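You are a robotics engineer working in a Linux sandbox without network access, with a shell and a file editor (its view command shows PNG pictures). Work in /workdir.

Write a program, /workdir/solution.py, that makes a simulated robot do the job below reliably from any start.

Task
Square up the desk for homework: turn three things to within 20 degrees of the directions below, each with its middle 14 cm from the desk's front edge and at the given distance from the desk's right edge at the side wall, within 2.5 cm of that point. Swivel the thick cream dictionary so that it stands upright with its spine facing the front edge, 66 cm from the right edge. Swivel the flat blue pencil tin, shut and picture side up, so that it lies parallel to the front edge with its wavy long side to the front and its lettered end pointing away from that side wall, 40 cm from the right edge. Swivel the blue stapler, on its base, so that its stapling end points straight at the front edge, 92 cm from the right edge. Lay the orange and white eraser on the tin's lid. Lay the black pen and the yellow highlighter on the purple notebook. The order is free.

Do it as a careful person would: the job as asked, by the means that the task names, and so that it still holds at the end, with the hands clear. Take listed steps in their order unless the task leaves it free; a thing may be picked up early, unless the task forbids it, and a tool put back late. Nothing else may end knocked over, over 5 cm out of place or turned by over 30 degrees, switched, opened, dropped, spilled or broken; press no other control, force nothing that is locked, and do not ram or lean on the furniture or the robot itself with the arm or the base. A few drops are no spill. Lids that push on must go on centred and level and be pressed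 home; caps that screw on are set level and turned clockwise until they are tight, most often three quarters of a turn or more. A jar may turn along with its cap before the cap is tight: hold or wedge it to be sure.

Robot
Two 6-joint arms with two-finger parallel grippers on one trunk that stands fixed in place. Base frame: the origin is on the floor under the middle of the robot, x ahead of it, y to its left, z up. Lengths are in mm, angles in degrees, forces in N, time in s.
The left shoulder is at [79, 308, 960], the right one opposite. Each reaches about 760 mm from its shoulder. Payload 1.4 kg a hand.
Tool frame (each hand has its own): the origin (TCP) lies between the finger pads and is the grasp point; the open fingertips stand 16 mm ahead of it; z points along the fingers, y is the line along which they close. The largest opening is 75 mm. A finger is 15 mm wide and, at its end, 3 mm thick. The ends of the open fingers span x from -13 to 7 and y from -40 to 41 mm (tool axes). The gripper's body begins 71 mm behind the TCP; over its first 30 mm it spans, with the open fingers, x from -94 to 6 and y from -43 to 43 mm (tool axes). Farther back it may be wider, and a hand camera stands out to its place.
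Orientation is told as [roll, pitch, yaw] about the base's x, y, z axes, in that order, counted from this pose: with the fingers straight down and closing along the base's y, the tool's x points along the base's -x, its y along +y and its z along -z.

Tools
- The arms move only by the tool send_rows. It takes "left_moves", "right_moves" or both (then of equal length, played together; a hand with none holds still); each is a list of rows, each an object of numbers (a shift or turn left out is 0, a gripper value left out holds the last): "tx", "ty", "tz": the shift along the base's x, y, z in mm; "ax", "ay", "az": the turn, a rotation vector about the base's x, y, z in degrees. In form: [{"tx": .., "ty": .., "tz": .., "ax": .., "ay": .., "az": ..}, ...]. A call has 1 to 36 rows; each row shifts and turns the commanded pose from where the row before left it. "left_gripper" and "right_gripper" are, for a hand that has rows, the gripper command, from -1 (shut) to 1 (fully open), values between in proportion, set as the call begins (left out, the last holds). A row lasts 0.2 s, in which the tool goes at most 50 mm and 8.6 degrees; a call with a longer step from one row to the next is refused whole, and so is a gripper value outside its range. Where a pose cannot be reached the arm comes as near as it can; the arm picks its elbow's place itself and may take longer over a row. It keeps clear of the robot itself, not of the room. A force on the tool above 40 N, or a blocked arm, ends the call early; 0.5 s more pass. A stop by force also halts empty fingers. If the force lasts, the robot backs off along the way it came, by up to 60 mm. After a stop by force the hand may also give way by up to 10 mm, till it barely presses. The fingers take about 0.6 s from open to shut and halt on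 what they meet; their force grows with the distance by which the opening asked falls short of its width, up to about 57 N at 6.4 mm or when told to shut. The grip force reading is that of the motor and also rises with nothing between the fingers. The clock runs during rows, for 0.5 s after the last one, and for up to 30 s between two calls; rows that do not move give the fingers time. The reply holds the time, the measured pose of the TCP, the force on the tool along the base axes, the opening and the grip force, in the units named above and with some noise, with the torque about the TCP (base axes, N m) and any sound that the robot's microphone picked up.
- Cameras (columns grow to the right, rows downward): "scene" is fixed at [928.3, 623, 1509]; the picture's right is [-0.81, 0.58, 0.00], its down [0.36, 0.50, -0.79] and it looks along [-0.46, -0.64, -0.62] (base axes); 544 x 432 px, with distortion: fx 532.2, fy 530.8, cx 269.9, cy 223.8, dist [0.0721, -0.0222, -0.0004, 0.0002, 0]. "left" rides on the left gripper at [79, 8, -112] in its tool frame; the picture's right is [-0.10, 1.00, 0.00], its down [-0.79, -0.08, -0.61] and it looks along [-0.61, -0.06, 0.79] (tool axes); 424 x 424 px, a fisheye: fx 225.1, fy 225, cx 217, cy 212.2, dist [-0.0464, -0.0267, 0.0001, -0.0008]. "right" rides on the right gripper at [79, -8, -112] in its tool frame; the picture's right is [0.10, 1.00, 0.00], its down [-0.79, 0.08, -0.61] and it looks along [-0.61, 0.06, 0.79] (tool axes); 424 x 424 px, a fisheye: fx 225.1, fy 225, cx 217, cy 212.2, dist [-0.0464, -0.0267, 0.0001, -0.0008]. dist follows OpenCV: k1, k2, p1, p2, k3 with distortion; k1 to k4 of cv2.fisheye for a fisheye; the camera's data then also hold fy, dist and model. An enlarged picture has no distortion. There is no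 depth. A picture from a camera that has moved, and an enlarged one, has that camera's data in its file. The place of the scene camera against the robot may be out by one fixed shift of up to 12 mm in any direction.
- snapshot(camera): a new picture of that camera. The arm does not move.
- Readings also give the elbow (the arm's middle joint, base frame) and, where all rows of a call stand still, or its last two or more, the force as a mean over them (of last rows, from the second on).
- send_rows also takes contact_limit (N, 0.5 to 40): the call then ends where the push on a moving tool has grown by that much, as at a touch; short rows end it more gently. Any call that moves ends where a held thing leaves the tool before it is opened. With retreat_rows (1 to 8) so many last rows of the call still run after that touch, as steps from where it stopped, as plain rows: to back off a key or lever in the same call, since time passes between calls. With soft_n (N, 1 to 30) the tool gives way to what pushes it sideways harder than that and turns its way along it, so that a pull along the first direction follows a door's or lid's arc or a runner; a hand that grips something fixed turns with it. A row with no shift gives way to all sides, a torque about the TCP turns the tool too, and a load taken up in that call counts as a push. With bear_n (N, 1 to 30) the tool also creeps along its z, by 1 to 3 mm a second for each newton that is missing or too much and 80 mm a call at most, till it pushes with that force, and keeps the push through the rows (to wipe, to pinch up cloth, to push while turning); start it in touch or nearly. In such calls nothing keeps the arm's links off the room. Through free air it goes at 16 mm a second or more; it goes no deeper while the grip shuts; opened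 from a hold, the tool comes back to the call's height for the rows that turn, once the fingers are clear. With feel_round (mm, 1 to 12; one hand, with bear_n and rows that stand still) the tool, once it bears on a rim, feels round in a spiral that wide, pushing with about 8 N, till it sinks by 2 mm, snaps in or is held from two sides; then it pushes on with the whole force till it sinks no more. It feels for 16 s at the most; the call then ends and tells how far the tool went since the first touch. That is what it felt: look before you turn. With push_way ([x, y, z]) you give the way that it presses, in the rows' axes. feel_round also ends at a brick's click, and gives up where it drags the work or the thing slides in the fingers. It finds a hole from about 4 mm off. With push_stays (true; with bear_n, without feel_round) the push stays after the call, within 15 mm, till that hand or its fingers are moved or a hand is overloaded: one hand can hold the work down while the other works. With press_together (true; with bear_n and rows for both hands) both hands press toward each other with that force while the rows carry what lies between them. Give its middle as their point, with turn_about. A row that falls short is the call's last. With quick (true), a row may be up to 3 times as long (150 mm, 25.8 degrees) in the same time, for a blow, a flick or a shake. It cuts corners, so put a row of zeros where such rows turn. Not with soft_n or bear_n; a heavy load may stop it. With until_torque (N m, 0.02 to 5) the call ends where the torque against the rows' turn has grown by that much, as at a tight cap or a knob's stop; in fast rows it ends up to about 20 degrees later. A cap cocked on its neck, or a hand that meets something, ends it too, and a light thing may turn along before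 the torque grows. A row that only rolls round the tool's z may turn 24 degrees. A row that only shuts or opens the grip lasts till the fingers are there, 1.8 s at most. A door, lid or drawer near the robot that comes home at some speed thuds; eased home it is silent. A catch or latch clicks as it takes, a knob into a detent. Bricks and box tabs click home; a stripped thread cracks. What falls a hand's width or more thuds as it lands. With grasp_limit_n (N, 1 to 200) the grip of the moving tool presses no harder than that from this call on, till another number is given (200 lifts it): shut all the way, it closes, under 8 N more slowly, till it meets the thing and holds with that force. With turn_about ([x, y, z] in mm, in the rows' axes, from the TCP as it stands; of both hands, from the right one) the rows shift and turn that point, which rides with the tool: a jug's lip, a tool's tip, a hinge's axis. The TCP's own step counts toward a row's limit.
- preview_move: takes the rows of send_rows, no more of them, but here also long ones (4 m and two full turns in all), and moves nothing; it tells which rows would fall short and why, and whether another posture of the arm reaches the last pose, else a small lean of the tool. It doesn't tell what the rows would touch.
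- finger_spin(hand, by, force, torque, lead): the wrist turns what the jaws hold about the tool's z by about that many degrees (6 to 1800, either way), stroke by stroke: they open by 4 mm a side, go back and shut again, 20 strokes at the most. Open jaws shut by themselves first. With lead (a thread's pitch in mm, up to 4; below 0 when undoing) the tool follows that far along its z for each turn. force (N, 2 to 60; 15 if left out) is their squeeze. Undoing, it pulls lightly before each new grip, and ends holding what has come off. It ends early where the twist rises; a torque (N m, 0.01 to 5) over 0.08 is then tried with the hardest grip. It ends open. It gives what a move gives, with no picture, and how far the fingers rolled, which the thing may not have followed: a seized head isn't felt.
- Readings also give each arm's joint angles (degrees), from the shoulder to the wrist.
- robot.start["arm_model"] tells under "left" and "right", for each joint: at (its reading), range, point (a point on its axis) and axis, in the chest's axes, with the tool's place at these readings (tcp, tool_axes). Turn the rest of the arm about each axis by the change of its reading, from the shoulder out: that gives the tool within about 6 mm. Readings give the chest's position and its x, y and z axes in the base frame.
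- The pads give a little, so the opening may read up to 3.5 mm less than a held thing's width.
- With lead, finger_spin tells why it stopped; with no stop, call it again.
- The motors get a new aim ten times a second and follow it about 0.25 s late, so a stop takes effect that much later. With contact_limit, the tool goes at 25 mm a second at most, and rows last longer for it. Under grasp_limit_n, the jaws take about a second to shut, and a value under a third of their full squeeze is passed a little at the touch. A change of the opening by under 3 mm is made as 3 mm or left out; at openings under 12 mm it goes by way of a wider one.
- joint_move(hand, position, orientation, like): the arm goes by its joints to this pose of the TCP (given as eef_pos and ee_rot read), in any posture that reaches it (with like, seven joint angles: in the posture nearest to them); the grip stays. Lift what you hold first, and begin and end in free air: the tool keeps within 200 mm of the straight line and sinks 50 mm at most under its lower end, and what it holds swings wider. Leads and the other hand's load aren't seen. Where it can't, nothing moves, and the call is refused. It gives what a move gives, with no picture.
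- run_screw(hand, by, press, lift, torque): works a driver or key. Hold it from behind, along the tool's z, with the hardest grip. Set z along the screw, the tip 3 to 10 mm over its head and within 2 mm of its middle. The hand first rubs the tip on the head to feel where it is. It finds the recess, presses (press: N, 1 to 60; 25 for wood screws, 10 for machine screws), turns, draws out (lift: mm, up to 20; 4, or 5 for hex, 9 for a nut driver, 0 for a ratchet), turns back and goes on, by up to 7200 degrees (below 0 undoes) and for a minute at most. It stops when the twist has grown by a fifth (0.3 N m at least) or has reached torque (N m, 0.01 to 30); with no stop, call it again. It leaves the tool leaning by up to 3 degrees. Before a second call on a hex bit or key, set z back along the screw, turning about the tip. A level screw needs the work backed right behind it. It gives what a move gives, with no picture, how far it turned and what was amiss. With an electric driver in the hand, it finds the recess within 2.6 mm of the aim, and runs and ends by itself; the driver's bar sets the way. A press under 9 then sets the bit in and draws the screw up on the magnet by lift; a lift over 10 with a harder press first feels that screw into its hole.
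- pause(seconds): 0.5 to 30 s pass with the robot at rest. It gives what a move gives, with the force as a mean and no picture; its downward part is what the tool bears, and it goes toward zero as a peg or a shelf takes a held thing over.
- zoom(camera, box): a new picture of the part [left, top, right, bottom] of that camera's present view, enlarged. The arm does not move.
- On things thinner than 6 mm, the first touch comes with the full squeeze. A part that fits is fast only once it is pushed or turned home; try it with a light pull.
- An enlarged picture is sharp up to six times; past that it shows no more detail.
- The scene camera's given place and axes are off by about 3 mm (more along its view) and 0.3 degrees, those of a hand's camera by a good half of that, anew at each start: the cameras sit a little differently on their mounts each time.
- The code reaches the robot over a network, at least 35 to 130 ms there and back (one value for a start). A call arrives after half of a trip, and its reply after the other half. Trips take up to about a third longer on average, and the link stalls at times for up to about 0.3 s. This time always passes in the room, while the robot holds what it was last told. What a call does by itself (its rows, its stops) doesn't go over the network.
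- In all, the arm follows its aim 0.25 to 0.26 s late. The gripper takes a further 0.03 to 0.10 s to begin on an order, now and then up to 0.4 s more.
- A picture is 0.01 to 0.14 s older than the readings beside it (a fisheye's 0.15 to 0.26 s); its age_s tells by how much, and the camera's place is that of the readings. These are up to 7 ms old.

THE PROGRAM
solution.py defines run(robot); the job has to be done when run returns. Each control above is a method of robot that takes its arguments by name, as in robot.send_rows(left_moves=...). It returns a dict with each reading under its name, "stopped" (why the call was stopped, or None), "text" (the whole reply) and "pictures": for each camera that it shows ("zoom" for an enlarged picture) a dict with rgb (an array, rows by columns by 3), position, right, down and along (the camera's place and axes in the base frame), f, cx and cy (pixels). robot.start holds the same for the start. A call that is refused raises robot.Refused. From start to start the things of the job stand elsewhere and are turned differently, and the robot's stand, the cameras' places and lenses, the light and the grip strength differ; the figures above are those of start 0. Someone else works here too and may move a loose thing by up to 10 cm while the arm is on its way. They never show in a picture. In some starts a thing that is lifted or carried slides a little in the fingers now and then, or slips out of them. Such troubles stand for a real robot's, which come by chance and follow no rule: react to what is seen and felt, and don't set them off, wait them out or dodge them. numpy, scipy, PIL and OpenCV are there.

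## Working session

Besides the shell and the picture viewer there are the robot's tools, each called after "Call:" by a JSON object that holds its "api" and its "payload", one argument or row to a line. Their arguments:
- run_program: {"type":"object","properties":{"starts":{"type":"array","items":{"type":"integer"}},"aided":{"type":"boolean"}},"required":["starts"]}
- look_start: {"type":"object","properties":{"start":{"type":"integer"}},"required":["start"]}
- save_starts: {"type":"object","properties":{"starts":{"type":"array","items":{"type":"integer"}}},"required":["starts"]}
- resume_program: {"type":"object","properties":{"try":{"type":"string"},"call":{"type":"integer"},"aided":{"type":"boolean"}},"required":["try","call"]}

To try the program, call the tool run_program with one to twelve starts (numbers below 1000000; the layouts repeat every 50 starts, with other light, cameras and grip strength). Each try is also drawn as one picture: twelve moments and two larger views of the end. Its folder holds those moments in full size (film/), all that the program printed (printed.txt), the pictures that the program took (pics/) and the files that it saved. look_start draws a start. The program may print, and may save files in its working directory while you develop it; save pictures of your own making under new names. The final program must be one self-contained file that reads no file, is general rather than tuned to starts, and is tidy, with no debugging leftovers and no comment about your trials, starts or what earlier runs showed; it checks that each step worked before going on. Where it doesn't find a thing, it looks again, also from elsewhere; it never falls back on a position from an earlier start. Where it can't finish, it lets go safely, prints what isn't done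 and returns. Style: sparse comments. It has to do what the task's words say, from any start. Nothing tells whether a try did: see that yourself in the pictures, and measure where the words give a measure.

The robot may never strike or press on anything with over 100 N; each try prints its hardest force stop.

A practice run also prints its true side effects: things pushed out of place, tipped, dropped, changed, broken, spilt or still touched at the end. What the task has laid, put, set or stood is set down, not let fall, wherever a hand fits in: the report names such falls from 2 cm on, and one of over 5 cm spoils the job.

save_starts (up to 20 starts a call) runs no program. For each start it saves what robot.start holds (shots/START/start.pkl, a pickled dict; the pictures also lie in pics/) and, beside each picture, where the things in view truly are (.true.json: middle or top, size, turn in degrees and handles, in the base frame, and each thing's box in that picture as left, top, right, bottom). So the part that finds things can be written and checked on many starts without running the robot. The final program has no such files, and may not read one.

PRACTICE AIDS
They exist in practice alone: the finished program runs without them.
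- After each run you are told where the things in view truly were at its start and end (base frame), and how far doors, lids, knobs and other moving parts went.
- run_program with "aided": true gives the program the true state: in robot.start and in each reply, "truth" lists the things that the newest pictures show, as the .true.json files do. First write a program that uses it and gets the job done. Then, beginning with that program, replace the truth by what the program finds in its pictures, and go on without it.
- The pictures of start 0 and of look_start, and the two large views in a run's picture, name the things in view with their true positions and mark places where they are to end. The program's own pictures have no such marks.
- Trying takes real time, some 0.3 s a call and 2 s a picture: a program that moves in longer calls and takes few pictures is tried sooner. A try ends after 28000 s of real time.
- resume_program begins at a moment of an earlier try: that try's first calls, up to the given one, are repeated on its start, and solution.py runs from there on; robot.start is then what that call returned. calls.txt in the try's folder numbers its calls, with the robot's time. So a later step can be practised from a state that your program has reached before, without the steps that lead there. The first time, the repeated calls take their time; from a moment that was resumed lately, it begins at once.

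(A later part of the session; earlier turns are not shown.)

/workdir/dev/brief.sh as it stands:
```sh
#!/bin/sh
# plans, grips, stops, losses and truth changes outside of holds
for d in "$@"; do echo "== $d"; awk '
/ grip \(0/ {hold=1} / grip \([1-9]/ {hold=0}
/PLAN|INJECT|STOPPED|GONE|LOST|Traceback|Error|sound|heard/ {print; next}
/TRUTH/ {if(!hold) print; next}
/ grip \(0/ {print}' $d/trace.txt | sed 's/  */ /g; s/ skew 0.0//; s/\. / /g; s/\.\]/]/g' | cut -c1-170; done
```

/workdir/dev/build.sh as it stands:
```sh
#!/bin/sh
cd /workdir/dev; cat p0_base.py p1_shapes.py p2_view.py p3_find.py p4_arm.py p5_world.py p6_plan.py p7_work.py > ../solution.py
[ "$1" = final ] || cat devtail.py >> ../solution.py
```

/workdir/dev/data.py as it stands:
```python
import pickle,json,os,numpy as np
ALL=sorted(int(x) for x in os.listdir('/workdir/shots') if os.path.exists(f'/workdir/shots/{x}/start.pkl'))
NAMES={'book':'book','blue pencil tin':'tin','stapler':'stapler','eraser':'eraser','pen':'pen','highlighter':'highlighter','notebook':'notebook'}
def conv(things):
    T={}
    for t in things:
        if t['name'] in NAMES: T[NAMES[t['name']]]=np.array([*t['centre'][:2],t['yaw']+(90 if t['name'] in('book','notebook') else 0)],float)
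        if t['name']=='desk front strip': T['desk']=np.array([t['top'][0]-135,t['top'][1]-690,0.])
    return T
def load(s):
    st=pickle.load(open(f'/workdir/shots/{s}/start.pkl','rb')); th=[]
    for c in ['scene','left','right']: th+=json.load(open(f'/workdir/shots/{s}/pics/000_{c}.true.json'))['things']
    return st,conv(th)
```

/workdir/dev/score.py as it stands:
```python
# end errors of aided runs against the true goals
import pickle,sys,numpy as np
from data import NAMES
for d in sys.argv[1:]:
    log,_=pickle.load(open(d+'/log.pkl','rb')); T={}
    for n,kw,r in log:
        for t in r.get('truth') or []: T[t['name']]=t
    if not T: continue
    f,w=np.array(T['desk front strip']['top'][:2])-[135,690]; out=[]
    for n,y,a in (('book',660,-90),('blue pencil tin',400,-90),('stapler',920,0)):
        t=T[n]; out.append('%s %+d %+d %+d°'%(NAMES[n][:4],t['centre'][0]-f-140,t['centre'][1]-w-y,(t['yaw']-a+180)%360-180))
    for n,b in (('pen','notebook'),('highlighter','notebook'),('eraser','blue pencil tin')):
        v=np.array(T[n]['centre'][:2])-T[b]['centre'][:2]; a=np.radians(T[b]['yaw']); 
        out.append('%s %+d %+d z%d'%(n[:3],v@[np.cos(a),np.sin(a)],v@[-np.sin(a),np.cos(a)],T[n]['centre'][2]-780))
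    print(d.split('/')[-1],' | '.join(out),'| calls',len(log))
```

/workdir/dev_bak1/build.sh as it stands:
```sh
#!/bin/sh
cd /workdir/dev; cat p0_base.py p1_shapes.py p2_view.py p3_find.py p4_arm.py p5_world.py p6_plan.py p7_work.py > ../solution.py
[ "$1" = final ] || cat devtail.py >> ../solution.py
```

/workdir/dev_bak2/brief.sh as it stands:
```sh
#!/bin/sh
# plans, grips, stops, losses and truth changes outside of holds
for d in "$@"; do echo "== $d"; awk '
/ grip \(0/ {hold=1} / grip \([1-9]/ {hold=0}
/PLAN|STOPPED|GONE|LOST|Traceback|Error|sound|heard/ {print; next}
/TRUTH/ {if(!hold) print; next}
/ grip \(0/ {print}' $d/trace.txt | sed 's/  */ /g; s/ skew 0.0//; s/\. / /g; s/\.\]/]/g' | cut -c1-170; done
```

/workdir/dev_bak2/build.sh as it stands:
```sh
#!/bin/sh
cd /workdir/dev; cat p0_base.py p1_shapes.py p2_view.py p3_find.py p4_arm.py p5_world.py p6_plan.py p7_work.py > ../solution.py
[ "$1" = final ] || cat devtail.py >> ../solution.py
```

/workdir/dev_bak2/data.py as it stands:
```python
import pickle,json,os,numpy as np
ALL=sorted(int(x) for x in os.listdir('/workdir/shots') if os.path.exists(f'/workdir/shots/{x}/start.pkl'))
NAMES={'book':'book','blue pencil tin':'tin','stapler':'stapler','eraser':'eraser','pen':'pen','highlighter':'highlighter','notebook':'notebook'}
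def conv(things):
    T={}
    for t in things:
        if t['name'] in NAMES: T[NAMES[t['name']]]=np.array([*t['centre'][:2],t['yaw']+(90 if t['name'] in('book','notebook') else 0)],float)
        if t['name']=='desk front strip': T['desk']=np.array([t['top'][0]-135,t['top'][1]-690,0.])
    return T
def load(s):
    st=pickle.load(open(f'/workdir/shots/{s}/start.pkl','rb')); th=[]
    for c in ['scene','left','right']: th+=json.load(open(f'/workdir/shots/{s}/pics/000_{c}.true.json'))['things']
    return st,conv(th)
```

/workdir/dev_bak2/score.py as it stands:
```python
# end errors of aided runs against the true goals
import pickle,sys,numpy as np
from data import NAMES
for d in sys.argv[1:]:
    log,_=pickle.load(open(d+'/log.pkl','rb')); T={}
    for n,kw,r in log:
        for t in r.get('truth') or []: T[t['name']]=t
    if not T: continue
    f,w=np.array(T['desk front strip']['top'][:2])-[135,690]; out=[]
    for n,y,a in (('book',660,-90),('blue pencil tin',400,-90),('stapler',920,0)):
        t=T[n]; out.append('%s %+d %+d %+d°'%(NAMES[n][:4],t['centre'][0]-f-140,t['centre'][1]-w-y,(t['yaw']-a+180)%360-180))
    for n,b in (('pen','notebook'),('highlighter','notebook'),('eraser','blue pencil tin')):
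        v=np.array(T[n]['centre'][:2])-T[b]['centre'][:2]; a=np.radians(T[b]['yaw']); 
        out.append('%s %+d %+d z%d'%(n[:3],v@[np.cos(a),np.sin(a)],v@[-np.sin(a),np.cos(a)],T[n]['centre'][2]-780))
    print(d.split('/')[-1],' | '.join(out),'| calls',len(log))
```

Call:
{"api": "run_program", "payload": {
  "starts": [150,151,152,153,154,155,156,157,158,159,160,161],
  "aided": true
}}

```text
start 150: the program ran to its end; ended at 220 s after 122 calls; force stops 0; side effects: none; picture: runs/017_start150/film.png
truly, at the start (base frame, mm): book middle [553.0, 93.0, 887.0], turned -45.0 degrees; desk front strip top [505.0, 140.0, 780.0], turned -90.0 degrees; stapler middle [484.0, 342.0, 796.0], turned -50.0 degrees; highlighter middle [405.0, -219.0, 788.0], turned -100.0 degrees; notebook middle [578.0, -407.0, 786.0], turned -94.0 degrees; blue pencil tin middle [529.0, -132.0, 791.0], turned -40.0 degrees; eraser middle [395.0, -7.0, 786.0], turned 3.0 degrees; pen middle [414.0, -422.0, 785.0], turned 70.0 degrees; stapler arm middle [485.0, 341.0, 821.0], turned to -0.0 degrees (shut 0.0, open 9.0); highlighter cap middle [396.0, -267.0, 788.0], turned -101.0 degrees; pencil tin lid middle [530.0, -130.0, 804.0], turned to -0.0 degrees (shut 0.0, open 130.0)
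truly, at the end (base frame, mm): book middle [508.0, 100.0, 887.0], turned -90.0 degrees; desk front strip top [505.0, 140.0, 780.0], turned -90.0 degrees; stapler middle [513.0, 360.0, 796.0], turned -1.0 degrees; highlighter middle [583.0, -428.0, 801.0], turned 172.0 degrees; notebook middle [578.0, -407.0, 786.0], turned -94.0 degrees; blue pencil tin middle [507.0, -152.0, 791.0], turned -91.0 degrees; eraser middle [509.0, -146.0, 811.0], turned 90.0 degrees; pen middle [585.0, -373.0, 798.0], turned 175.0 degrees; stapler arm middle [515.0, 360.0, 821.0], turned to -0.0 degrees (shut 0.0, open 9.0); pencil tin lid middle [509.0, -151.0, 804.0], turned to -0.0 degrees (shut 0.0, open 130.0); highlighter cap middle [535.0, -425.0, 801.0], turned 176.0 degrees
truly, parts that move: stapler arm turns from 0 (shut) to 9 (open) degrees: -0 at the start, -0 to -0 on the way, -0 at the end; pencil tin lid turns from 0 (shut) to 130 (open) degrees: -0 at the start, -0 to -0 on the way, -0 at the end; top drawer unit drawer slides from 0 (shut) to 445 (open) mm: 0 at the start, 0 to 0 on the way, 0 at the end; dark brown magazine cover turns from 0 (shut) to 180 (open) degrees: -0 at the start, -0 to -0 on the way, -0 at the end; navy magazine cover turns from 0 (shut) to 180 (open) degrees: -0 at the start, -0 to -0 on the way, -0 at the end; thick reading book cover turns from 0 (shut) to 180 (open) degrees: -0 at the start, -0 to -0 on the way, -0 at the end; backpack zip pull turns from 0 (shut) to 175 (open) degrees: 25 at the start, 25 to 25 on the way, 25 at the end; middle drawer unit drawer slides from 0 (shut) to 445 (open) mm: 0 at the start, 0 to 0 on the way, 0 at the end
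Done.
calls 123 pics 36 cpu 27

start 151: the program ran to its end; ended at 207 s after 116 calls; force stops 0; side effects: none; picture: runs/017_start151/film.png
truly, at the start (base frame, mm): book middle [484.0, 85.0, 887.0], turned -45.0 degrees; desk front strip top [455.0, 90.0, 780.0], turned -90.0 degrees; stapler middle [468.0, 382.0, 796.0], turned -50.0 degrees; highlighter middle [355.0, -269.0, 788.0], turned -100.0 degrees; notebook middle [534.0, -486.0, 786.0], turned 84.0 degrees; blue pencil tin middle [479.0, -182.0, 791.0], turned -40.0 degrees; eraser middle [343.0, -32.0, 786.0], turned -66.0 degrees; pen middle [350.0, -422.0, 785.0], turned -103.0 degrees; highlighter cap middle [346.0, -317.0, 788.0], turned -101.0 degrees; stapler arm middle [469.0, 381.0, 821.0], turned to -0.0 degrees (shut 0.0, open 9.0); pencil tin lid middle [480.0, -180.0, 804.0], turned to -0.0 degrees (shut 0.0, open 130.0)
truly, at the end (base frame, mm): book middle [461.0, 47.0, 887.0], turned -90.0 degrees; desk front strip top [455.0, 90.0, 780.0], turned -90.0 degrees; stapler middle [459.0, 314.0, 796.0], turned 0.0 degrees; highlighter middle [545.0, -456.0, 801.0], turned 178.0 degrees; notebook middle [534.0, -486.0, 786.0], turned 84.0 degrees; blue pencil tin middle [456.0, -200.0, 791.0], turned -89.0 degrees; eraser middle [452.0, -211.0, 811.0], turned -90.0 degrees; pen middle [521.0, -507.0, 798.0], turned -21.0 degrees; pencil tin lid middle [458.0, -199.0, 804.0], turned to -0.0 degrees (shut 0.0, open 130.0); stapler arm middle [460.0, 314.0, 821.0], turned to -0.0 degrees (shut 0.0, open 9.0); highlighter cap middle [496.0, -451.0, 801.0], turned 175.0 degrees; lead's small plug middle [652.0, 555.0, 788.0], turned 0.0 degrees
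truly, parts that move: stapler arm turns from 0 (shut) to 9 (open) degrees: -0 at the start, -0 to -0 on the way, -0 at the end; pencil tin lid turns from 0 (shut) to 130 (open) degrees: -0 at the start, -0 to -0 on the way, -0 at the end; top drawer unit drawer slides from 0 (shut) to 445 (open) mm: 0 at the start, 0 to 0 on the way, 0 at the end; dark brown magazine cover turns from 0 (shut) to 180 (open) degrees: -0 at the start, -0 to -0 on the way, -0 at the end; navy magazine cover turns from 0 (shut) to 180 (open) degrees: -0 at the start, -0 to -0 on the way, -0 at the end; thick reading book cover turns from 0 (shut) to 180 (open) degrees: -0 at the start, -0 to -0 on the way, -0 at the end; backpack zip pull turns from 0 (shut) to 175 (open) degrees: 25 at the start, 25 to 25 on the way, 25 at the end; white basketball magazine cover turns from 0 (shut) to 180 (open) degrees: -0 at the start, -0 to -0 on the way, -0 at the end
Done.
calls 117 pics 37 cpu 26

start 152: the program ran to its end; ended at 218 s after 122 calls; force stops 0; side effects: none; picture: runs/017_start152/film.png
truly, at the start (base frame, mm): book middle [527.0, 185.0, 887.0], turned -45.0 degrees; desk front strip top [505.0, 140.0, 780.0], turned -90.0 degrees; stapler middle [592.0, 357.0, 796.0], turned -50.0 degrees; highlighter middle [405.0, -219.0, 788.0], turned -100.0 degrees; notebook middle [570.0, -396.0, 786.0], turned 165.0 degrees; blue pencil tin middle [529.0, -132.0, 791.0], turned -40.0 degrees; eraser middle [400.0, 53.0, 786.0], turned 67.0 degrees; pen middle [412.0, -412.0, 785.0], turned -60.0 degrees; highlighter cap middle [396.0, -267.0, 788.0], turned -101.0 degrees; pencil tin lid middle [530.0, -130.0, 804.0], turned to -0.0 degrees (shut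 0.0, open 130.0); stapler arm middle [593.0, 356.0, 821.0], turned to -0.0 degrees (shut 0.0, open 9.0)
truly, at the end (base frame, mm): book middle [506.0, 111.0, 887.0], turned -90.0 degrees; desk front strip top [505.0, 140.0, 780.0], turned -90.0 degrees; stapler middle [511.0, 366.0, 796.0], turned 0.0 degrees; highlighter middle [549.0, -371.0, 801.0], turned -121.0 degrees; notebook middle [569.0, -396.0, 786.0], turned 165.0 degrees; blue pencil tin middle [509.0, -153.0, 791.0], turned -82.0 degrees; eraser middle [508.0, -144.0, 811.0], turned 97.0 degrees; pen middle [587.0, -417.0, 798.0], turned 45.0 degrees; pencil tin lid middle [511.0, -152.0, 804.0], turned to -0.0 degrees (shut 0.0, open 130.0); stapler arm middle [513.0, 366.0, 821.0], turned to -0.0 degrees (shut 0.0, open 9.0); highlighter cap middle [525.0, -413.0, 801.0], turned -119.0 degrees
truly, parts that move: pencil tin lid turns from 0 (shut) to 130 (open) degrees: -0 at the start, -0 to -0 on the way, -0 at the end; stapler arm turns from 0 (shut) to 9 (open) degrees: -0 at the start, -0 to -0 on the way, -0 at the end; top drawer unit drawer slides from 0 (shut) to 445 (open) mm: 0 at the start, 0 to 0 on the way, 0 at the end; dark brown magazine cover turns from 0 (shut) to 180 (open) degrees: -0 at the start, -0 to -0 on the way, -0 at the end; navy magazine cover turns from 0 (shut) to 180 (open) degrees: -0 at the start, -0 to -0 on the way, -0 at the end; thick reading book cover turns from 0 (shut) to 180 (open) degrees: -0 at the start, -0 to -0 on the way, -0 at the end; backpack zip pull turns from 0 (shut) to 175 (open) degrees: 25 at the start, 25 to 25 on the way, 25 at the end; document case lid turns from 0 (shut) to 175 (open) degrees: -0 at the start, -0 to -0 on the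 way, -0 at the end
Interrupted: the fingers landed on something
Done.
calls 123 pics 39 cpu 27

start 153: the program ran to its end; ended at 230 s after 127 calls; force stops 0; side effects: none; picture: runs/017_start153/film.png
truly, at the start (base frame, mm): book middle [663.0, 60.0, 887.0], turned -45.0 degrees; desk front strip top [555.0, 140.0, 780.0], turned -90.0 degrees; stapler middle [543.0, 396.0, 796.0], turned -50.0 degrees; highlighter middle [455.0, -219.0, 788.0], turned -100.0 degrees; notebook middle [605.0, -442.0, 786.0], turned 1.0 degrees; blue pencil tin middle [579.0, -132.0, 791.0], turned -40.0 degrees; eraser middle [496.0, 13.0, 786.0], turned 5.0 degrees; pen middle [466.0, -382.0, 785.0], turned -114.0 degrees; highlighter cap middle [446.0, -267.0, 788.0], turned -101.0 degrees; stapler arm middle [544.0, 395.0, 821.0], turned to -0.0 degrees (shut 0.0, open 9.0); pencil tin lid middle [580.0, -130.0, 804.0], turned to -0.0 degrees (shut 0.0, open 130.0)
truly, at the end (base frame, mm): book middle [558.0, 104.0, 887.0], turned -91.0 degrees; desk front strip top [555.0, 140.0, 780.0], turned -90.0 degrees; stapler middle [559.0, 369.0, 796.0], turned 0.0 degrees; highlighter middle [618.0, -419.0, 801.0], turned -177.0 degrees; notebook middle [605.0, -443.0, 786.0], turned 1.0 degrees; blue pencil tin middle [562.0, -154.0, 791.0], turned -90.0 degrees; eraser middle [559.0, -166.0, 811.0], turned -89.0 degrees; pen middle [604.0, -464.0, 798.0], turned 166.0 degrees; pencil tin lid middle [564.0, -153.0, 804.0], turned to -0.0 degrees (shut 0.0, open 130.0); stapler arm middle [561.0, 369.0, 821.0], turned to -0.0 degrees (shut 0.0, open 9.0); highlighter cap middle [569.0, -421.0, 801.0], turned -178.0 degrees
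truly, parts that move: stapler arm turns from 0 (shut) to 9 (open) degrees: -0 at the start, -0 to -0 on the way, -0 at the end; pencil tin lid turns from 0 (shut) to 130 (open) degrees: -0 at the start, -0 to -0 on the way, -0 at the end; top drawer unit drawer slides from 0 (shut) to 445 (open) mm: 0 at the start, 0 to 0 on the way, 0 at the end; dark brown magazine cover turns from 0 (shut) to 180 (open) degrees: -0 at the start, -0 to -0 on the way, -0 at the end; navy magazine cover turns from 0 (shut) to 180 (open) degrees: -0 at the start, -0 to -0 on the way, -0 at the end; thick reading book cover turns from 0 (shut) to 180 (open) degrees: -0 at the start, -0 to -0 on the way, -0 at the end; backpack zip pull turns from 0 (shut) to 175 (open) degrees: 25 at the start, 25 to 25 on the way, 25 at the end; document case lid turns from 0 (shut) to 175 (open) degrees: -0 at the start, -0 to -0 on the way, -0 at the end
Done.
calls 128 pics 40 cpu 27

start 154: the program ran to its end; ended at 285 s after 151 calls; force stops 0; side effects: none; picture: runs/017_start154/film.png
truly, at the start (base frame, mm): book middle [658.0, 73.0, 887.0], turned -45.0 degrees; desk front strip top [555.0, 140.0, 780.0], turned -90.0 degrees; stapler middle [669.0, 442.0, 796.0], turned -50.0 degrees; highlighter middle [455.0, -219.0, 788.0], turned -100.0 degrees; notebook middle [621.0, -415.0, 786.0], turned 55.0 degrees; blue pencil tin middle [596.0, -114.0, 791.0], turned -40.0 degrees; eraser middle [450.0, 89.0, 786.0], turned -81.0 degrees; pen middle [470.0, -400.0, 785.0], turned -90.0 degrees; highlighter cap middle [446.0, -267.0, 788.0], turned -101.0 degrees; pencil tin lid middle [597.0, -112.0, 804.0], turned to -0.0 degrees (shut 0.0, open 130.0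); stapler arm middle [670.0, 441.0, 821.0], turned to -0.0 degrees (shut 0.0, open 9.0)
truly, at the end (base frame, mm): book middle [559.0, 104.0, 887.0], turned -91.0 degrees; desk front strip top [555.0, 140.0, 780.0], turned -90.0 degrees; stapler middle [561.0, 370.0, 796.0], turned 1.0 degrees; highlighter middle [621.0, -431.0, 801.0], turned 159.0 degrees; notebook middle [621.0, -415.0, 786.0], turned 55.0 degrees; blue pencil tin middle [559.0, -153.0, 791.0], turned -89.0 degrees; eraser middle [557.0, -140.0, 811.0], turned 106.0 degrees; pen middle [637.0, -395.0, 798.0], turned -37.0 degrees; pencil tin lid middle [561.0, -152.0, 804.0], turned to -0.0 degrees (shut 0.0, open 130.0); stapler arm middle [562.0, 370.0, 821.0], turned to -0.0 degrees (shut 0.0, open 9.0); highlighter cap middle [575.0, -414.0, 801.0], turned 159.0 degrees
truly, parts that move: pencil tin lid turns from 0 (shut) to 130 (open) degrees: -0 at the start, -0 to -0 on the way, -0 at the end; stapler arm turns from 0 (shut) to 9 (open) degrees: -0 at the start, -0 to -0 on the way, -0 at the end; top drawer unit drawer slides from 0 (shut) to 445 (open) mm: 0 at the start, 0 to 0 on the way, 0 at the end; dark brown magazine cover turns from 0 (shut) to 180 (open) degrees: -0 at the start, -0 to -0 on the way, -0 at the end; navy magazine cover turns from 0 (shut) to 180 (open) degrees: -0 at the start, -0 to -0 on the way, -0 at the end; thick reading book cover turns from 0 (shut) to 180 (open) degrees: -0 at the start, -0 to -0 on the way, -0 at the end; middle drawer unit drawer slides from 0 (shut) to 445 (open) mm: 0 at the start, 0 to 0 on the way, 0 at the end; backpack zip pull turns from 0 (shut) to 175 (open) degrees: 25 at the start, 25 to 25 on the way, 25 at the end
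Done.
calls 152 pics 50 cpu 35

start 155: the program ran to its end; ended at 216 s after 116 calls; force stops 0; side effects: none; picture: runs/017_start155/film.png
truly, at the start (base frame, mm): book middle [630.0, 12.0, 887.0], turned -45.0 degrees; desk front strip top [555.0, 90.0, 780.0], turned -90.0 degrees; stapler middle [590.0, 258.0, 796.0], turned -50.0 degrees; highlighter middle [455.0, -269.0, 788.0], turned -100.0 degrees; notebook middle [648.0, -465.0, 786.0], turned -172.0 degrees; blue pencil tin middle [579.0, -182.0, 791.0], turned -40.0 degrees; eraser middle [452.0, -11.0, 786.0], turned -91.0 degrees; pen middle [462.0, -433.0, 785.0], turned 61.0 degrees; highlighter cap middle [446.0, -317.0, 788.0], turned -101.0 degrees; pencil tin lid middle [580.0, -180.0, 804.0], turned to -0.0 degrees (shut 0.0, open 130.0); stapler arm middle [591.0, 257.0, 821.0], turned to -0.0 degrees (shut 0.0, open 9.0)
truly, at the end (base frame, mm): book middle [560.0, 55.0, 887.0], turned -90.0 degrees; desk front strip top [555.0, 90.0, 780.0], turned -90.0 degrees; stapler middle [559.0, 313.0, 796.0], turned 0.0 degrees; highlighter middle [648.0, -438.0, 801.0], turned -168.0 degrees; notebook middle [648.0, -465.0, 786.0], turned -172.0 degrees; blue pencil tin middle [564.0, -201.0, 791.0], turned -82.0 degrees; eraser middle [564.0, -187.0, 811.0], turned 98.0 degrees; pen middle [644.0, -490.0, 798.0], turned 8.0 degrees; pencil tin lid middle [566.0, -200.0, 804.0], turned to -0.0 degrees (shut 0.0, open 130.0); stapler arm middle [560.0, 313.0, 821.0], turned to -0.0 degrees (shut 0.0, open 9.0); highlighter cap middle [600.0, -445.0, 801.0], turned -171.0 degrees
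truly, parts that move: pencil tin lid turns from 0 (shut) to 130 (open) degrees: -0 at the start, -0 to -0 on the way, -0 at the end; stapler arm turns from 0 (shut) to 9 (open) degrees: -0 at the start, -0 to -0 on the way, -0 at the end; top drawer unit drawer slides from 0 (shut) to 445 (open) mm: 0 at the start, 0 to 0 on the way, 0 at the end; dark brown magazine cover turns from 0 (shut) to 180 (open) degrees: -0 at the start, -0 to -0 on the way, -0 at the end; navy magazine cover turns from 0 (shut) to 180 (open) degrees: -0 at the start, -0 to -0 on the way, -0 at the end; thick reading book cover turns from 0 (shut) to 180 (open) degrees: -0 at the start, -0 to -0 on the way, -0 at the end; backpack zip pull turns from 0 (shut) to 175 (open) degrees: 25 at the start, 25 to 25 on the way, 25 at the end; middle drawer unit drawer slides from 0 (shut) to 445 (open) mm: 0 at the start, 0 to 0 on the way, 0 at the end
Done.
calls 117 pics 36 cpu 26

start 156: the program ran to its end; ended at 243 s after 129 calls; force stops 0; side effects: none; picture: runs/017_start156/film.png
truly, at the start (base frame, mm): book middle [490.0, 136.0, 887.0], turned -45.0 degrees; desk front strip top [505.0, 140.0, 780.0], turned -90.0 degrees; stapler middle [617.0, 443.0, 796.0], turned -50.0 degrees; highlighter middle [405.0, -219.0, 788.0], turned -100.0 degrees; notebook middle [565.0, -395.0, 786.0], turned 71.0 degrees; blue pencil tin middle [547.0, -162.0, 791.0], turned -40.0 degrees; eraser middle [509.0, 8.0, 786.0], turned 1.0 degrees; pen middle [420.0, -400.0, 785.0], turned -90.0 degrees; highlighter cap middle [396.0, -267.0, 788.0], turned -101.0 degrees; pencil tin lid middle [548.0, -160.0, 804.0], turned to -0.0 degrees (shut 0.0, open 130.0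); stapler arm middle [618.0, 442.0, 821.0], turned to -0.0 degrees (shut 0.0, open 9.0)
truly, at the end (base frame, mm): book middle [509.0, 114.0, 887.0], turned -89.0 degrees; desk front strip top [505.0, 140.0, 780.0], turned -90.0 degrees; stapler middle [511.0, 373.0, 796.0], turned -1.0 degrees; highlighter middle [573.0, -417.0, 801.0], turned 177.0 degrees; notebook middle [565.0, -395.0, 786.0], turned 71.0 degrees; blue pencil tin middle [513.0, -148.0, 791.0], turned -90.0 degrees; eraser middle [512.0, -137.0, 811.0], turned 91.0 degrees; pen middle [576.0, -370.0, 798.0], turned -19.0 degrees; pencil tin lid middle [514.0, -148.0, 804.0], turned to -0.0 degrees (shut 0.0, open 130.0); stapler arm middle [513.0, 373.0, 821.0], turned to -0.0 degrees (shut 0.0, open 9.0); highlighter cap middle [524.0, -415.0, 801.0], turned 176.0 degrees
truly, parts that move: pencil tin lid turns from 0 (shut) to 130 (open) degrees: -0 at the start, -0 to -0 on the way, -0 at the end; stapler arm turns from 0 (shut) to 9 (open) degrees: -0 at the start, -0 to -0 on the way, -0 at the end; top drawer unit drawer slides from 0 (shut) to 445 (open) mm: 0 at the start, 0 to 0 on the way, 0 at the end; dark brown magazine cover turns from 0 (shut) to 180 (open) degrees: -0 at the start, -0 to -0 on the way, -0 at the end; navy magazine cover turns from 0 (shut) to 180 (open) degrees: -0 at the start, -0 to -0 on the way, -0 at the end; thick reading book cover turns from 0 (shut) to 180 (open) degrees: -0 at the start, -0 to -0 on the way, -0 at the end; white basketball magazine cover turns from 0 (shut) to 180 (open) degrees: -0 at the start, -0 to -0 on the way, -0 at the end; middle drawer unit drawer slides from 0 (shut) to 445 (open) mm: 0 at the start, 0 to 0 on the way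, 0 at the end
Done.
calls 130 pics 40 cpu 28

start 157: the program ran to its end; ended at 211 s after 115 calls; force stops 0; side effects: none; picture: runs/017_start157/film.png
truly, at the start (base frame, mm): book middle [460.0, 240.0, 887.0], turned -45.0 degrees; desk front strip top [455.0, 190.0, 780.0], turned -90.0 degrees; stapler middle [441.0, 450.0, 796.0], turned -50.0 degrees; highlighter middle [355.0, -169.0, 788.0], turned -100.0 degrees; notebook middle [528.0, -376.0, 786.0], turned -178.0 degrees; blue pencil tin middle [499.0, -27.0, 791.0], turned -40.0 degrees; eraser middle [344.0, 110.0, 786.0], turned 79.0 degrees; pen middle [401.0, -315.0, 785.0], turned -89.0 degrees; highlighter cap middle [346.0, -217.0, 788.0], turned -101.0 degrees; stapler arm middle [442.0, 449.0, 821.0], turned to -0.0 degrees (shut 0.0, open 9.0); pencil tin lid middle [500.0, -25.0, 804.0], turned to -0.0 degrees (shut 0.0, open 130.0)
truly, at the end (base frame, mm): book middle [457.0, 160.0, 887.0], turned -90.0 degrees; desk front strip top [455.0, 190.0, 780.0], turned -90.0 degrees; stapler middle [458.0, 414.0, 796.0], turned 0.0 degrees; highlighter middle [499.0, -359.0, 801.0], turned -99.0 degrees; notebook middle [528.0, -376.0, 786.0], turned -178.0 degrees; blue pencil tin middle [459.0, -98.0, 791.0], turned -90.0 degrees; eraser middle [454.0, -86.0, 811.0], turned 89.0 degrees; pen middle [544.0, -377.0, 798.0], turned -88.0 degrees; stapler arm middle [460.0, 414.0, 821.0], turned to -0.0 degrees (shut 0.0, open 9.0); pencil tin lid middle [460.0, -97.0, 804.0], turned to -0.0 degrees (shut 0.0, open 130.0); highlighter cap middle [489.0, -406.0, 801.0], turned -102.0 degrees
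truly, parts that move: stapler arm turns from 0 (shut) to 9 (open) degrees: -0 at the start, -0 to -0 on the way, -0 at the end; pencil tin lid turns from 0 (shut) to 130 (open) degrees: -0 at the start, -0 to 0.1 on the way, -0 at the end; top drawer unit drawer slides from 0 (shut) to 445 (open) mm: 0 at the start, 0 to 0 on the way, 0 at the end; dark brown magazine cover turns from 0 (shut) to 180 (open) degrees: -0 at the start, -0 to -0 on the way, -0 at the end; navy magazine cover turns from 0 (shut) to 180 (open) degrees: -0 at the start, -0 to -0 on the way, -0 at the end; thick reading book cover turns from 0 (shut) to 180 (open) degrees: -0 at the start, -0 to -0 on the way, -0 at the end; backpack zip pull turns from 0 (shut) to 175 (open) degrees: 25 at the start, 25 to 25 on the way, 25 at the end; document case lid turns from 0 (shut) to 175 (open) degrees: -0 at the start, -0 to -0 on the way, -0 at the end
Done.
calls 116 pics 40 cpu 34

start 158: the program ran to its end; ended at 272 s after 142 calls; force stops 0; side effects: none; picture: runs/017_start158/film.png
truly, at the start (base frame, mm): book middle [487.0, 113.0, 887.0], turned -45.0 degrees; desk front strip top [555.0, 140.0, 780.0], turned -90.0 degrees; stapler middle [558.0, 483.0, 796.0], turned -50.0 degrees; highlighter middle [455.0, -219.0, 788.0], turned -100.0 degrees; notebook middle [624.0, -438.0, 786.0], turned -80.0 degrees; blue pencil tin middle [579.0, -132.0, 791.0], turned -40.0 degrees; eraser middle [472.0, 7.0, 786.0], turned 177.0 degrees; pen middle [455.0, -376.0, 785.0], turned 92.0 degrees; highlighter cap middle [446.0, -267.0, 788.0], turned -101.0 degrees; stapler arm middle [559.0, 482.0, 821.0], turned to -0.0 degrees (shut 0.0, open 9.0);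 pencil tin lid middle [580.0, -130.0, 804.0], turned to -0.0 degrees (shut 0.0, open 130.0)
truly, at the end (base frame, mm): book middle [554.0, 100.0, 887.0], turned -90.0 degrees; desk front strip top [555.0, 140.0, 780.0], turned -90.0 degrees; stapler middle [555.0, 357.0, 796.0], turned -1.0 degrees; highlighter middle [633.0, -414.0, 801.0], turned -167.0 degrees; notebook middle [624.0, -438.0, 786.0], turned -80.0 degrees; blue pencil tin middle [552.0, -159.0, 791.0], turned -84.0 degrees; eraser middle [548.0, -152.0, 811.0], turned 96.0 degrees; pen middle [619.0, -467.0, 798.0], turned 175.0 degrees; pencil tin lid middle [553.0, -158.0, 804.0], turned to -0.0 degrees (shut 0.0, open 130.0); stapler arm middle [557.0, 357.0, 821.0], turned to -0.0 degrees (shut 0.0, open 9.0); highlighter cap middle [585.0, -423.0, 801.0], turned -169.0 degrees
truly, parts that move: stapler arm turns from 0 (shut) to 9 (open) degrees: -0 at the start, -0 to -0 on the way, -0 at the end; pencil tin lid turns from 0 (shut) to 130 (open) degrees: -0 at the start, -0 to -0 on the way, -0 at the end; top drawer unit drawer slides from 0 (shut) to 445 (open) mm: 0 at the start, 0 to 0 on the way, 0 at the end; dark brown magazine cover turns from 0 (shut) to 180 (open) degrees: -0 at the start, -0 to -0 on the way, -0 at the end; navy magazine cover turns from 0 (shut) to 180 (open) degrees: -0 at the start, -0 to -0 on the way, -0 at the end; thick reading book cover turns from 0 (shut) to 180 (open) degrees: -0 at the start, -0 to -0 on the way, -0 at the end; backpack zip pull turns from 0 (shut) to 175 (open) degrees: 25 at the start, 25 to 25 on the way, 25 at the end; document case lid turns from 0 (shut) to 175 (open) degrees: -0 at the start, -0 to -0 on the way, -0 at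 the end
Done.
calls 143 pics 43 cpu 30

start 159: the program ran to its end; ended at 210 s after 110 calls; force stops 0; side effects: none; picture: runs/017_start159/film.png
truly, at the start (base frame, mm): book middle [517.0, 70.0, 887.0], turned -45.0 degrees; desk front strip top [505.0, 140.0, 780.0], turned -90.0 degrees; stapler middle [443.0, 334.0, 796.0], turned -50.0 degrees; highlighter middle [405.0, -219.0, 788.0], turned -100.0 degrees; notebook middle [565.0, -431.0, 786.0], turned 180.0 degrees; blue pencil tin middle [549.0, -122.0, 791.0], turned -40.0 degrees; eraser middle [399.0, 49.0, 786.0], turned -108.0 degrees; pen middle [437.0, -396.0, 785.0], turned -90.0 degrees; highlighter cap middle [396.0, -267.0, 788.0], turned -101.0 degrees; stapler arm middle [444.0, 333.0, 821.0], turned to -0.0 degrees (shut 0.0, open 9.0); pencil tin lid middle [550.0, -120.0, 804.0], turned to -0.0 degrees (shut 0.0, open 130.0)
truly, at the end (base frame, mm): book middle [507.0, 111.0, 887.0], turned -90.0 degrees; desk front strip top [505.0, 140.0, 780.0], turned -90.0 degrees; stapler middle [508.0, 363.0, 796.0], turned -1.0 degrees; highlighter middle [567.0, -406.0, 801.0], turned -177.0 degrees; notebook middle [565.0, -432.0, 786.0], turned -180.0 degrees; blue pencil tin middle [508.0, -150.0, 791.0], turned -90.0 degrees; eraser middle [509.0, -160.0, 811.0], turned -90.0 degrees; pen middle [559.0, -455.0, 798.0], turned -14.0 degrees; pencil tin lid middle [509.0, -149.0, 804.0], turned to -0.0 degrees (shut 0.0, open 130.0); stapler arm middle [509.0, 363.0, 821.0], turned to -0.0 degrees (shut 0.0, open 9.0); highlighter cap middle [518.0, -407.0, 801.0], turned -179.0 degrees
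truly, parts that move: stapler arm turns from 0 (shut) to 9 (open) degrees: -0 at the start, -0 to -0 on the way, -0 at the end; pencil tin lid turns from 0 (shut) to 130 (open) degrees: -0 at the start, -0 to -0 on the way, -0 at the end; top drawer unit drawer slides from 0 (shut) to 445 (open) mm: 0 at the start, 0 to 0 on the way, 0 at the end; dark brown magazine cover turns from 0 (shut) to 180 (open) degrees: -0 at the start, -0 to -0 on the way, -0 at the end; navy magazine cover turns from 0 (shut) to 180 (open) degrees: -0 at the start, -0 to -0 on the way, -0 at the end; thick reading book cover turns from 0 (shut) to 180 (open) degrees: -0 at the start, -0 to -0 on the way, -0 at the end; middle drawer unit drawer slides from 0 (shut) to 445 (open) mm: 0 at the start, 0 to 0 on the way, 0 at the end; backpack zip pull turns from 0 (shut) to 175 (open) degrees: 25 at the start, 25 to 25 on the way, 25 at the end
Done.
calls 111 pics 36 cpu 27

start 160: the program ran to its end; ended at 265 s after 135 calls; force stops 0; side effects: none; picture: runs/017_start160/film.png
truly, at the start (base frame, mm): book middle [560.0, 87.0, 887.0], turned -45.0 degrees; desk front strip top [555.0, 190.0, 780.0], turned -90.0 degrees; stapler middle [664.0, 330.0, 796.0], turned -50.0 degrees; highlighter middle [455.0, -169.0, 788.0], turned -100.0 degrees; notebook middle [579.0, -360.0, 786.0], turned 174.0 degrees; blue pencil tin middle [596.0, -102.0, 791.0], turned -40.0 degrees; eraser middle [454.0, 55.0, 786.0], turned 102.0 degrees; pen middle [470.0, -350.0, 785.0], turned -90.0 degrees; highlighter cap middle [446.0, -217.0, 788.0], turned -101.0 degrees; pencil tin lid middle [597.0, -100.0, 804.0], turned to -0.0 degrees (shut 0.0, open 130.0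)
truly, at the end (base frame, mm): book middle [554.0, 158.0, 887.0], turned -91.0 degrees; desk front strip top [555.0, 190.0, 780.0], turned -90.0 degrees; stapler middle [561.0, 410.0, 796.0], turned -1.0 degrees; highlighter middle [557.0, -343.0, 801.0], turned -106.0 degrees; notebook middle [581.0, -361.0, 786.0], turned 174.0 degrees; blue pencil tin middle [562.0, -103.0, 791.0], turned -90.0 degrees; eraser middle [571.0, -108.0, 811.0], turned -75.0 degrees; pen middle [591.0, -371.0, 797.0], turned -126.0 degrees; highlighter cap middle [539.0, -388.0, 801.0], turned -110.0 degrees; stapler arm middle [563.0, 410.0, 821.0], turned to -0.0 degrees (shut 0.0, open 9.0); pencil tin lid middle [564.0, -102.0, 804.0], turned to -0.0 degrees (shut 0.0, open 130.0)
truly, parts that move: pencil tin lid turns from 0 (shut) to 130 (open) degrees: -0 at the start, -0 to -0 on the way, -0 at the end; stapler arm turns from 0 (shut) to 9 (open) degrees: -0 at the start, -0 to -0 on the way, -0 at the end; top drawer unit drawer slides from 0 (shut) to 445 (open) mm: 0 at the start, 0 to 0 on the way, 0 at the end; dark brown magazine cover turns from 0 (shut) to 180 (open) degrees: -0 at the start, -0 to -0 on the way, -0 at the end; navy magazine cover turns from 0 (shut) to 180 (open) degrees: -0 at the start, -0 to -0 on the way, -0 at the end; thick reading book cover turns from 0 (shut) to 180 (open) degrees: -0 at the start, -0 to -0 on the way, -0 at the end; backpack zip pull turns from 0 (shut) to 175 (open) degrees: 25 at the start, 25 to 25 on the way, 25 at the end; document case lid turns from 0 (shut) to 175 (open) degrees: -0 at the start, -0 to -0 on the way, -0 at the end
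Done.
calls 136 pics 41 cpu 30

start 161: the program ran to its end; ended at 223 s after 122 calls; force stops 0; side effects: none; picture: runs/017_start161/film.png
truly, at the start (base frame, mm): book middle [505.0, 2.0, 887.0], turned -45.0 degrees; desk front strip top [455.0, 90.0, 780.0], turned -90.0 degrees; stapler middle [433.0, 350.0, 796.0], turned -50.0 degrees; highlighter middle [355.0, -269.0, 788.0], turned -100.0 degrees; notebook middle [526.0, -470.0, 786.0], turned -174.0 degrees; blue pencil tin middle [479.0, -182.0, 791.0], turned -40.0 degrees; eraser middle [341.0, -5.0, 786.0], turned 74.0 degrees; pen middle [362.0, -473.0, 785.0], turned 54.0 degrees; stapler arm middle [434.0, 349.0, 821.0], turned to -0.0 degrees (shut 0.0, open 9.0); highlighter cap middle [346.0, -317.0, 788.0], turned -101.0 degrees; pencil tin lid middle [480.0, -180.0, 804.0], turned to -0.0 degrees (shut 0.0, open 130.0)
truly, at the end (base frame, mm): book middle [455.0, 52.0, 887.0], turned -91.0 degrees; desk front strip top [455.0, 90.0, 780.0], turned -90.0 degrees; stapler middle [456.0, 314.0, 796.0], turned -1.0 degrees; highlighter middle [502.0, -457.0, 801.0], turned -96.0 degrees; notebook middle [525.0, -470.0, 786.0], turned -174.0 degrees; blue pencil tin middle [459.0, -197.0, 791.0], turned -90.0 degrees; eraser middle [464.0, -184.0, 811.0], turned 90.0 degrees; pen middle [549.0, -475.0, 797.0], turned 81.0 degrees; pencil tin lid middle [460.0, -196.0, 804.0], turned to -0.0 degrees (shut 0.0, open 130.0); stapler arm middle [457.0, 314.0, 821.0], turned to -0.0 degrees (shut 0.0, open 9.0); highlighter cap middle [495.0, -505.0, 801.0], turned -98.0 degrees; lead's small plug middle [652.0, 555.0, 788.0], turned 0.0 degrees
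truly, parts that move: stapler arm turns from 0 (shut) to 9 (open) degrees: -0 at the start, -0 to -0 on the way, -0 at the end; pencil tin lid turns from 0 (shut) to 130 (open) degrees: -0 at the start, -0 to -0 on the way, -0 at the end; top drawer unit drawer slides from 0 (shut) to 445 (open) mm: 0 at the start, 0 to 0 on the way, 0 at the end; dark brown magazine cover turns from 0 (shut) to 180 (open) degrees: -0 at the start, -0 to -0 on the way, -0 at the end; navy magazine cover turns from 0 (shut) to 180 (open) degrees: -0 at the start, -0 to -0 on the way, -0 at the end; thick reading book cover turns from 0 (shut) to 180 (open) degrees: -0 at the start, -0 to -0 on the way, -0 at the end; backpack zip pull turns from 0 (shut) to 175 (open) degrees: 25 at the start, 25 to 25 on the way, 25 at the end; white basketball magazine cover turns from 0 (shut) to 180 (open) degrees: -0 at the start, -0 to -0 on the way, -0 at the end
Done.
calls 123 pics 39 cpu 31
```

```bash
cd /workdir/dev; python score.py ../runs/017_*; cd ..; sh dev/brief.sh runs/017_start152 runs/017_start154 runs/017_start158 runs/017_start160; grep -n "landed\|move\|look" runs/017_start152/trace.txt | sed -n 1,200p | awk 'NR<0'
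```

```text
017_start150 book -2 -10 +0° | tin -3 -2 -1° | stap +3 -10 -1° | pen -34 +4 z18 | hig +20 +6 z21 | era -6 +1 z31 | calls 123
017_start151 book +1 -13 +0° | tin -4 +0 +1° | stap -1 -6 +0° | pen -22 +10 z18 | hig +30 -7 z21 | era +10 -4 z31 | calls 117
017_start152 book -4 +1 +0° | tin -1 -3 +8° | stap +1 -4 +0° | pen -22 +15 z18 | hig +25 -18 z21 | era -9 +0 z31 | calls 123
017_start153 book -2 -6 -1° | tin +2 -4 +0° | stap -1 -1 +0° | pen -1 -20 z18 | hig +13 +23 z21 | era +12 -3 z31 | calls 128
017_start154 book -1 -6 -1° | tin -1 -3 +1° | stap +1 +0 +1° | pen +25 -1 z18 | hig -13 -9 z21 | era -13 -1 z31 | calls 152
017_start155 book +0 -5 +0° | tin +4 -1 +8° | stap -1 -7 +0° | pen +7 +24 z18 | hig -3 -26 z21 | era -13 +1 z31 | calls 117
017_start156 book -1 +4 +1° | tin +3 +2 +0° | stap +1 +3 -1° | pen +27 -2 z18 | hig -18 -14 z21 | era -11 +0 z31 | calls 130
017_start157 book -3 +0 +0° | tin -1 +2 +0° | stap -2 -6 +0° | pen -15 +1 z18 | hig +28 -18 z21 | era -12 -4 z31 | calls 116
017_start158 book -6 -10 +0° | tin -8 -9 +6° | stap -5 -13 -1° | pen +27 -9 z18 | hig -22 +13 z21 | era -7 -3 z31 | calls 143
017_start159 book -3 +1 +0° | tin -2 +0 +0° | stap -2 -7 -1° | pen +6 +23 z18 | hig -2 -26 z21 | era +10 +0 z31 | calls 111
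017_start160 book -6 -2 -1° | tin +2 -3 +0° | stap +1 -10 -1° | pen -10 +8 z17 | hig +25 -15 z21 | era +5 +9 z31 | calls 136
017_start161 book -5 -8 -1° | tin -1 +3 +0° | stap -4 -6 -1° | pen -23 +7 z17 | hig +21 -15 z21 | era -13 +5 z31 | calls 123
== runs/017_start152
1 look scene des:0.93/95 boo:0.92/122 not:0.96/65 tin:0.96/57 sta:0.98/47 hig:0.94/25 pen:0.97/25 LOST ['eraser'] 
2 look scene des:0.96/69 not:0.98/148 tin:0.95/102 hig:0.87/58 pen:0.91/56 LOST ['eraser'] [590.7 367.6 309.8 0 ] 
5 PLAN highlighter right lean 20 tip [0 0 0] cost 0.8 [ 403.7 -219 79.6 0 ] -> [ 545.2 -375.5 60.4 13 ]
14 TRUTH highlighter [ 405 -219 788 -100] -> [ 407 -219 789 169]
14 grip (0, 25) 16.4 20.0
22 PLAN pen right lean 25 tip [0 0 0] cost 4.9 [ 410.6 -403.4 119.9 0 ] -> [ 583.2 -406.3 225.5 13 ]
30 grip (0, 25) 8.8 33.3
39 PLAN tin right lean 15 tip [25 2 5] cost 3.2 [ 527.8 -123.6 320.1 0 ] -> [ 509 -145.2 270 0 ]
48 PLAN tin right lean 5 tip [-60 2 5] cost 3.5 [ 527.5 -126.9 319.7 0 ] -> [ 509.7 -145.4 276.9 0 ]
59 grip (0, 25) 62.9 20.8
64 PLAN eraser right lean 15 tip [0 0 0] cost 0.7 [394.1 49.7 66.9 0 ] -> [ 507.7 -146.9 97.5 25 ]
72 grip (0, 25) 21.3 20.0
80 PLAN book left lean 45 tip [ 0 0 175] cost 1.5 [525.4 190.2 45.3 0 ] -> [509.3 115.2 -0.1 0 ]
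92 grip (0, 200) 52.0 58.9
102 PLAN stapler left lean 25 tip [-10 0 4] cost 0.9 [592.4 363.3 309.3 0 ] -> [511.2 374.9 359.9 0 ]
111 grip (0, 25) 37.7 22.8
117 PLAN none []
122 PLAN none []
== runs/017_start154
1 look scene des:0.97/119 boo:0.96/91 not:1.00/57 tin:0.97/40 sta:0.99/39 hig:0.97/21 pen:0.98/19 LOST ['eraser'] 
2 look scene des:0.99/78 boo*:0.87/38 not:0.99/151 tin:0.98/102 hig:0.89/57 pen:0.90/49 LOST ['eraser'] [663.3 62.1 45.2 0 ] 
5 PLAN highlighter right lean 25 tip [0 0 0] cost 1.2 [ 460.1 -227.9 79.3 0 ] -> [ 620.1 -436.8 -20.4 13 ]
14 TRUTH highlighter [ 455 -219 788 -100] -> [ 459 -218 789 -2]
14 grip (0, 25) 16.4 20.5
23 PLAN pen right lean 25 tip [25 0 0] cost 3.3 [ 477.5 -399.3 90.4 0 ] -> [ 641.9 -395.9 144.5 13 ]
32 TRUTH pen [ 470 -400 785 -90] -> [ 472 -401 785 -90]
32 grip (0, 25) 11.2 25.1
40 PLAN eraser right lean 30 tip [0 0 0] cost 3.4 [454.9 96.2 98.8 0 ] -> [ 602.4 -117.5 -25.1 25 ]
49 grip (0, 25) 21.3 20.8
58 PLAN book right lean 65 tip [-24 0 175] cost 4.0 [664 69 45.4 0 ] -> [567.1 105.2 -0.1 0 ]
66 grip (0, 200) 52.0 54.9
75 PLAN stapler left lean 45 tip [-35 0 4] skew 24.0 cost 8.7 [692.8 457.7 332.9 0 ] -> [568.4 365.4 359.9 0 ]
84 GONE {'stapler'}
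86 TRUTH stapler [669 442 796 -50] -> [685 449 796 -42]
86 grip (0, 25) 40.6 26.8
93 PLAN tin left lean 35 tip [-60 2 5] cost 3.6 [ 601.1 -118.3 319.6 0 ] -> [ 521.1 -118.3 294.6 0 ]
104 grip (0, 25) 62.7 21.5
110 PLAN tin right lean 30 tip [-60 2 5] cost 1.8 [ 522.6 -117.2 -65.9 0 ] -> [ 565.3 -155.1 -89.9 0 ]
120 grip (0, 25) 62.4 20.6
125 PLAN none []
130 PLAN stapler left lean 20 tip [20 0 4] cost 0.2 [578 369.5 -0.2 0 ] -> [564.3 365.6 0.1 0 ]
138 GONE {'stapler'}
140 grip (0, 25) 37.7 21.8
146 PLAN none []
151 PLAN none []
== runs/017_start158
1 look scene des:0.97/101 boo:0.86/104 not:0.97/56 tin:0.97/50 sta:0.98/44 hig:0.94/21 pen:0.96/18 LOST ['eraser'] 
2 look scene des:0.98/65 not:0.99/145 tin:0.98/111 hig:0.68/54 pen:0.76/47 LOST ['eraser'] [496.5 120.8 44.7 0 ] 
5 PLAN highlighter right lean 25 tip [0 0 0] cost 0.8 [ 458.7 -219.9 79.3 0 ] -> [ 624.8 -408.8 10.5 13 ]
14 grip (0, 25) 16.3 24.1
22 PLAN pen right lean 35 tip [ 0 -3 0] cost 5.7 [ 457.3 -373.8 91.9 0 ] -> [ 624.7 -459.8 175.2 13 ]
25 TRUTH pen [ 455 -376 785 92] -> [ 443 -295 785 94]
29 PLAN pen right lean 30 tip [0 0 0] cost 4.8 [ 444.6 -288.3 94 0 ] -> [ 624.4 -457.1 175.1 13 ]
38 TRUTH pen [ 443 -295 785 94] -> [ 440 -296 786 95]
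38 grip (0, 25) 8.8 31.7
47 PLAN stapler left lean 25 tip [-10 0 4] cost 1.2 [564.7 489.9 310 0 ] -> [564.4 374.2 359.8 0 ]
58 grip (0, 25) 37.5 25.7
67 PLAN tin right lean 25 tip [25 2 5] cost 7.5 [ 583.7 -124 320 0 ] -> [ 558.2 -145.3 276.6 0 ]
78 TRUTH tin [ 578 -133 791 -40] -> [ 578 -134 794 -41]
78 grip (0, 25) 66.3 25.7
83 PLAN book right lean 55 tip [-40 0 175] cost 8.5 [493.9 121.2 44.9 0 ] -> [566.1 114.9 6.6 0 ]
91 grip (0, 200) 51.9 51.7
99 PLAN eraser right lean 10 tip [0 0 0] cost 3.0 [488.2 14.1 -3.2 0 ] -> [ 556.6 -147.7 -83.7 25 ]
107 TRUTH eraser [472 7 786 177] -> [471 3 786 177]
107 grip (0, 25) 21.3 23.7
115 PLAN book left lean 35 tip [ 0 0 175] cost 0.4 [543.6 143.1 12.2 0 ] -> [566.2 115.5 -0.2 0 ]
127 grip (0, 200) 51.9 51.6
137 PLAN none []
142 PLAN none []
== runs/017_start160
1 look scene des:0.96/117 boo:0.89/113 not:0.95/61 tin:0.97/55 sta:0.99/46 hig:0.94/24 pen:0.97/20 LOST ['eraser'] 
2 look scene des:0.98/69 boo*:0.98/62 not:0.99/144 tin:0.97/134 hig:0.88/57 pen:0.89/48 LOST ['eraser'] [553.5 81.8 44.6 0 ] 
5 PLAN highlighter right lean 10 tip [0 0 0] cost 0.8 [ 447.5 -179.8 79.1 0 ] -> [ 544.9 -353.9 69 13 ]
14 TRUTH highlighter [ 455 -169 788 -100] -> [ 451 -168 788 -7]
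14 grip (0, 25) 16.2 26.2
22 PLAN book right lean 75 tip [-24 0 175] cost 4.2 [555.4 82.8 44.9 0 ] -> [555.6 153 -0.3 0 ]
30 grip (0, 200) 51.8 54.1
38 PLAN eraser right lean 35 tip [0 0 0] cost 3.7 [453 40.8 102.4 0 ] -> [ 590.7 -105.6 -25.4 25 ]
48 GONE {'eraser'}
50 grip (0, 25) 21.1 26.5
59 PLAN stapler left lean 40 tip [-55 0 4] cost 2.4 [664.2 324.5 309.2 0 ] -> [557.9 412.7 359.7 0 ]
71 grip (0, 25) 37.6 21.0
78 PLAN pen right lean 5 tip [0 0 0] cost 10.8 [ 465 -354.4 90 0 ] -> [ 589.2 -376.5 54 13 ]
88 grip (0, 25) 8.9 33.9
96 PLAN tin left lean 35 tip [-60 2 5] cost 4.7 [ 590.6 -107.6 319.5 0 ] -> [ 510.6 -107.6 294.5 0 ]
107 TRUTH tin [ 596 -103 791 -40] -> [ 595 -105 791 -39]
107 grip (0, 25) 62.4 26.9
113 PLAN tin right lean 10 tip [25 2 5] cost 3.6 [ 509.8 -108.3 -65.8 0 ] -> [ 555.4 -106.5 -90.3 0 ]
124 grip (0, 25) 66.7 21.6
130 PLAN none []
135 PLAN none []
```

```bash
cd /workdir; sh dev/build.sh final; tail -5 solution.py; wc -l solution.py; grep -n "open(\|pickle\|truth" solution.py | grep -v "self.open(\|def open"; md5sum solution.py
```

```text
        print('Not done: ' + ', '.join(left) if left else 'Done.')


def run(robot):
    Worker(robot).run()
1557 solution.py
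658:        """Joint offsets, shift and turn between the readings and the truth."""
6c72cf38de30adc63ea5bd16b6fcac3a  solution.py
```

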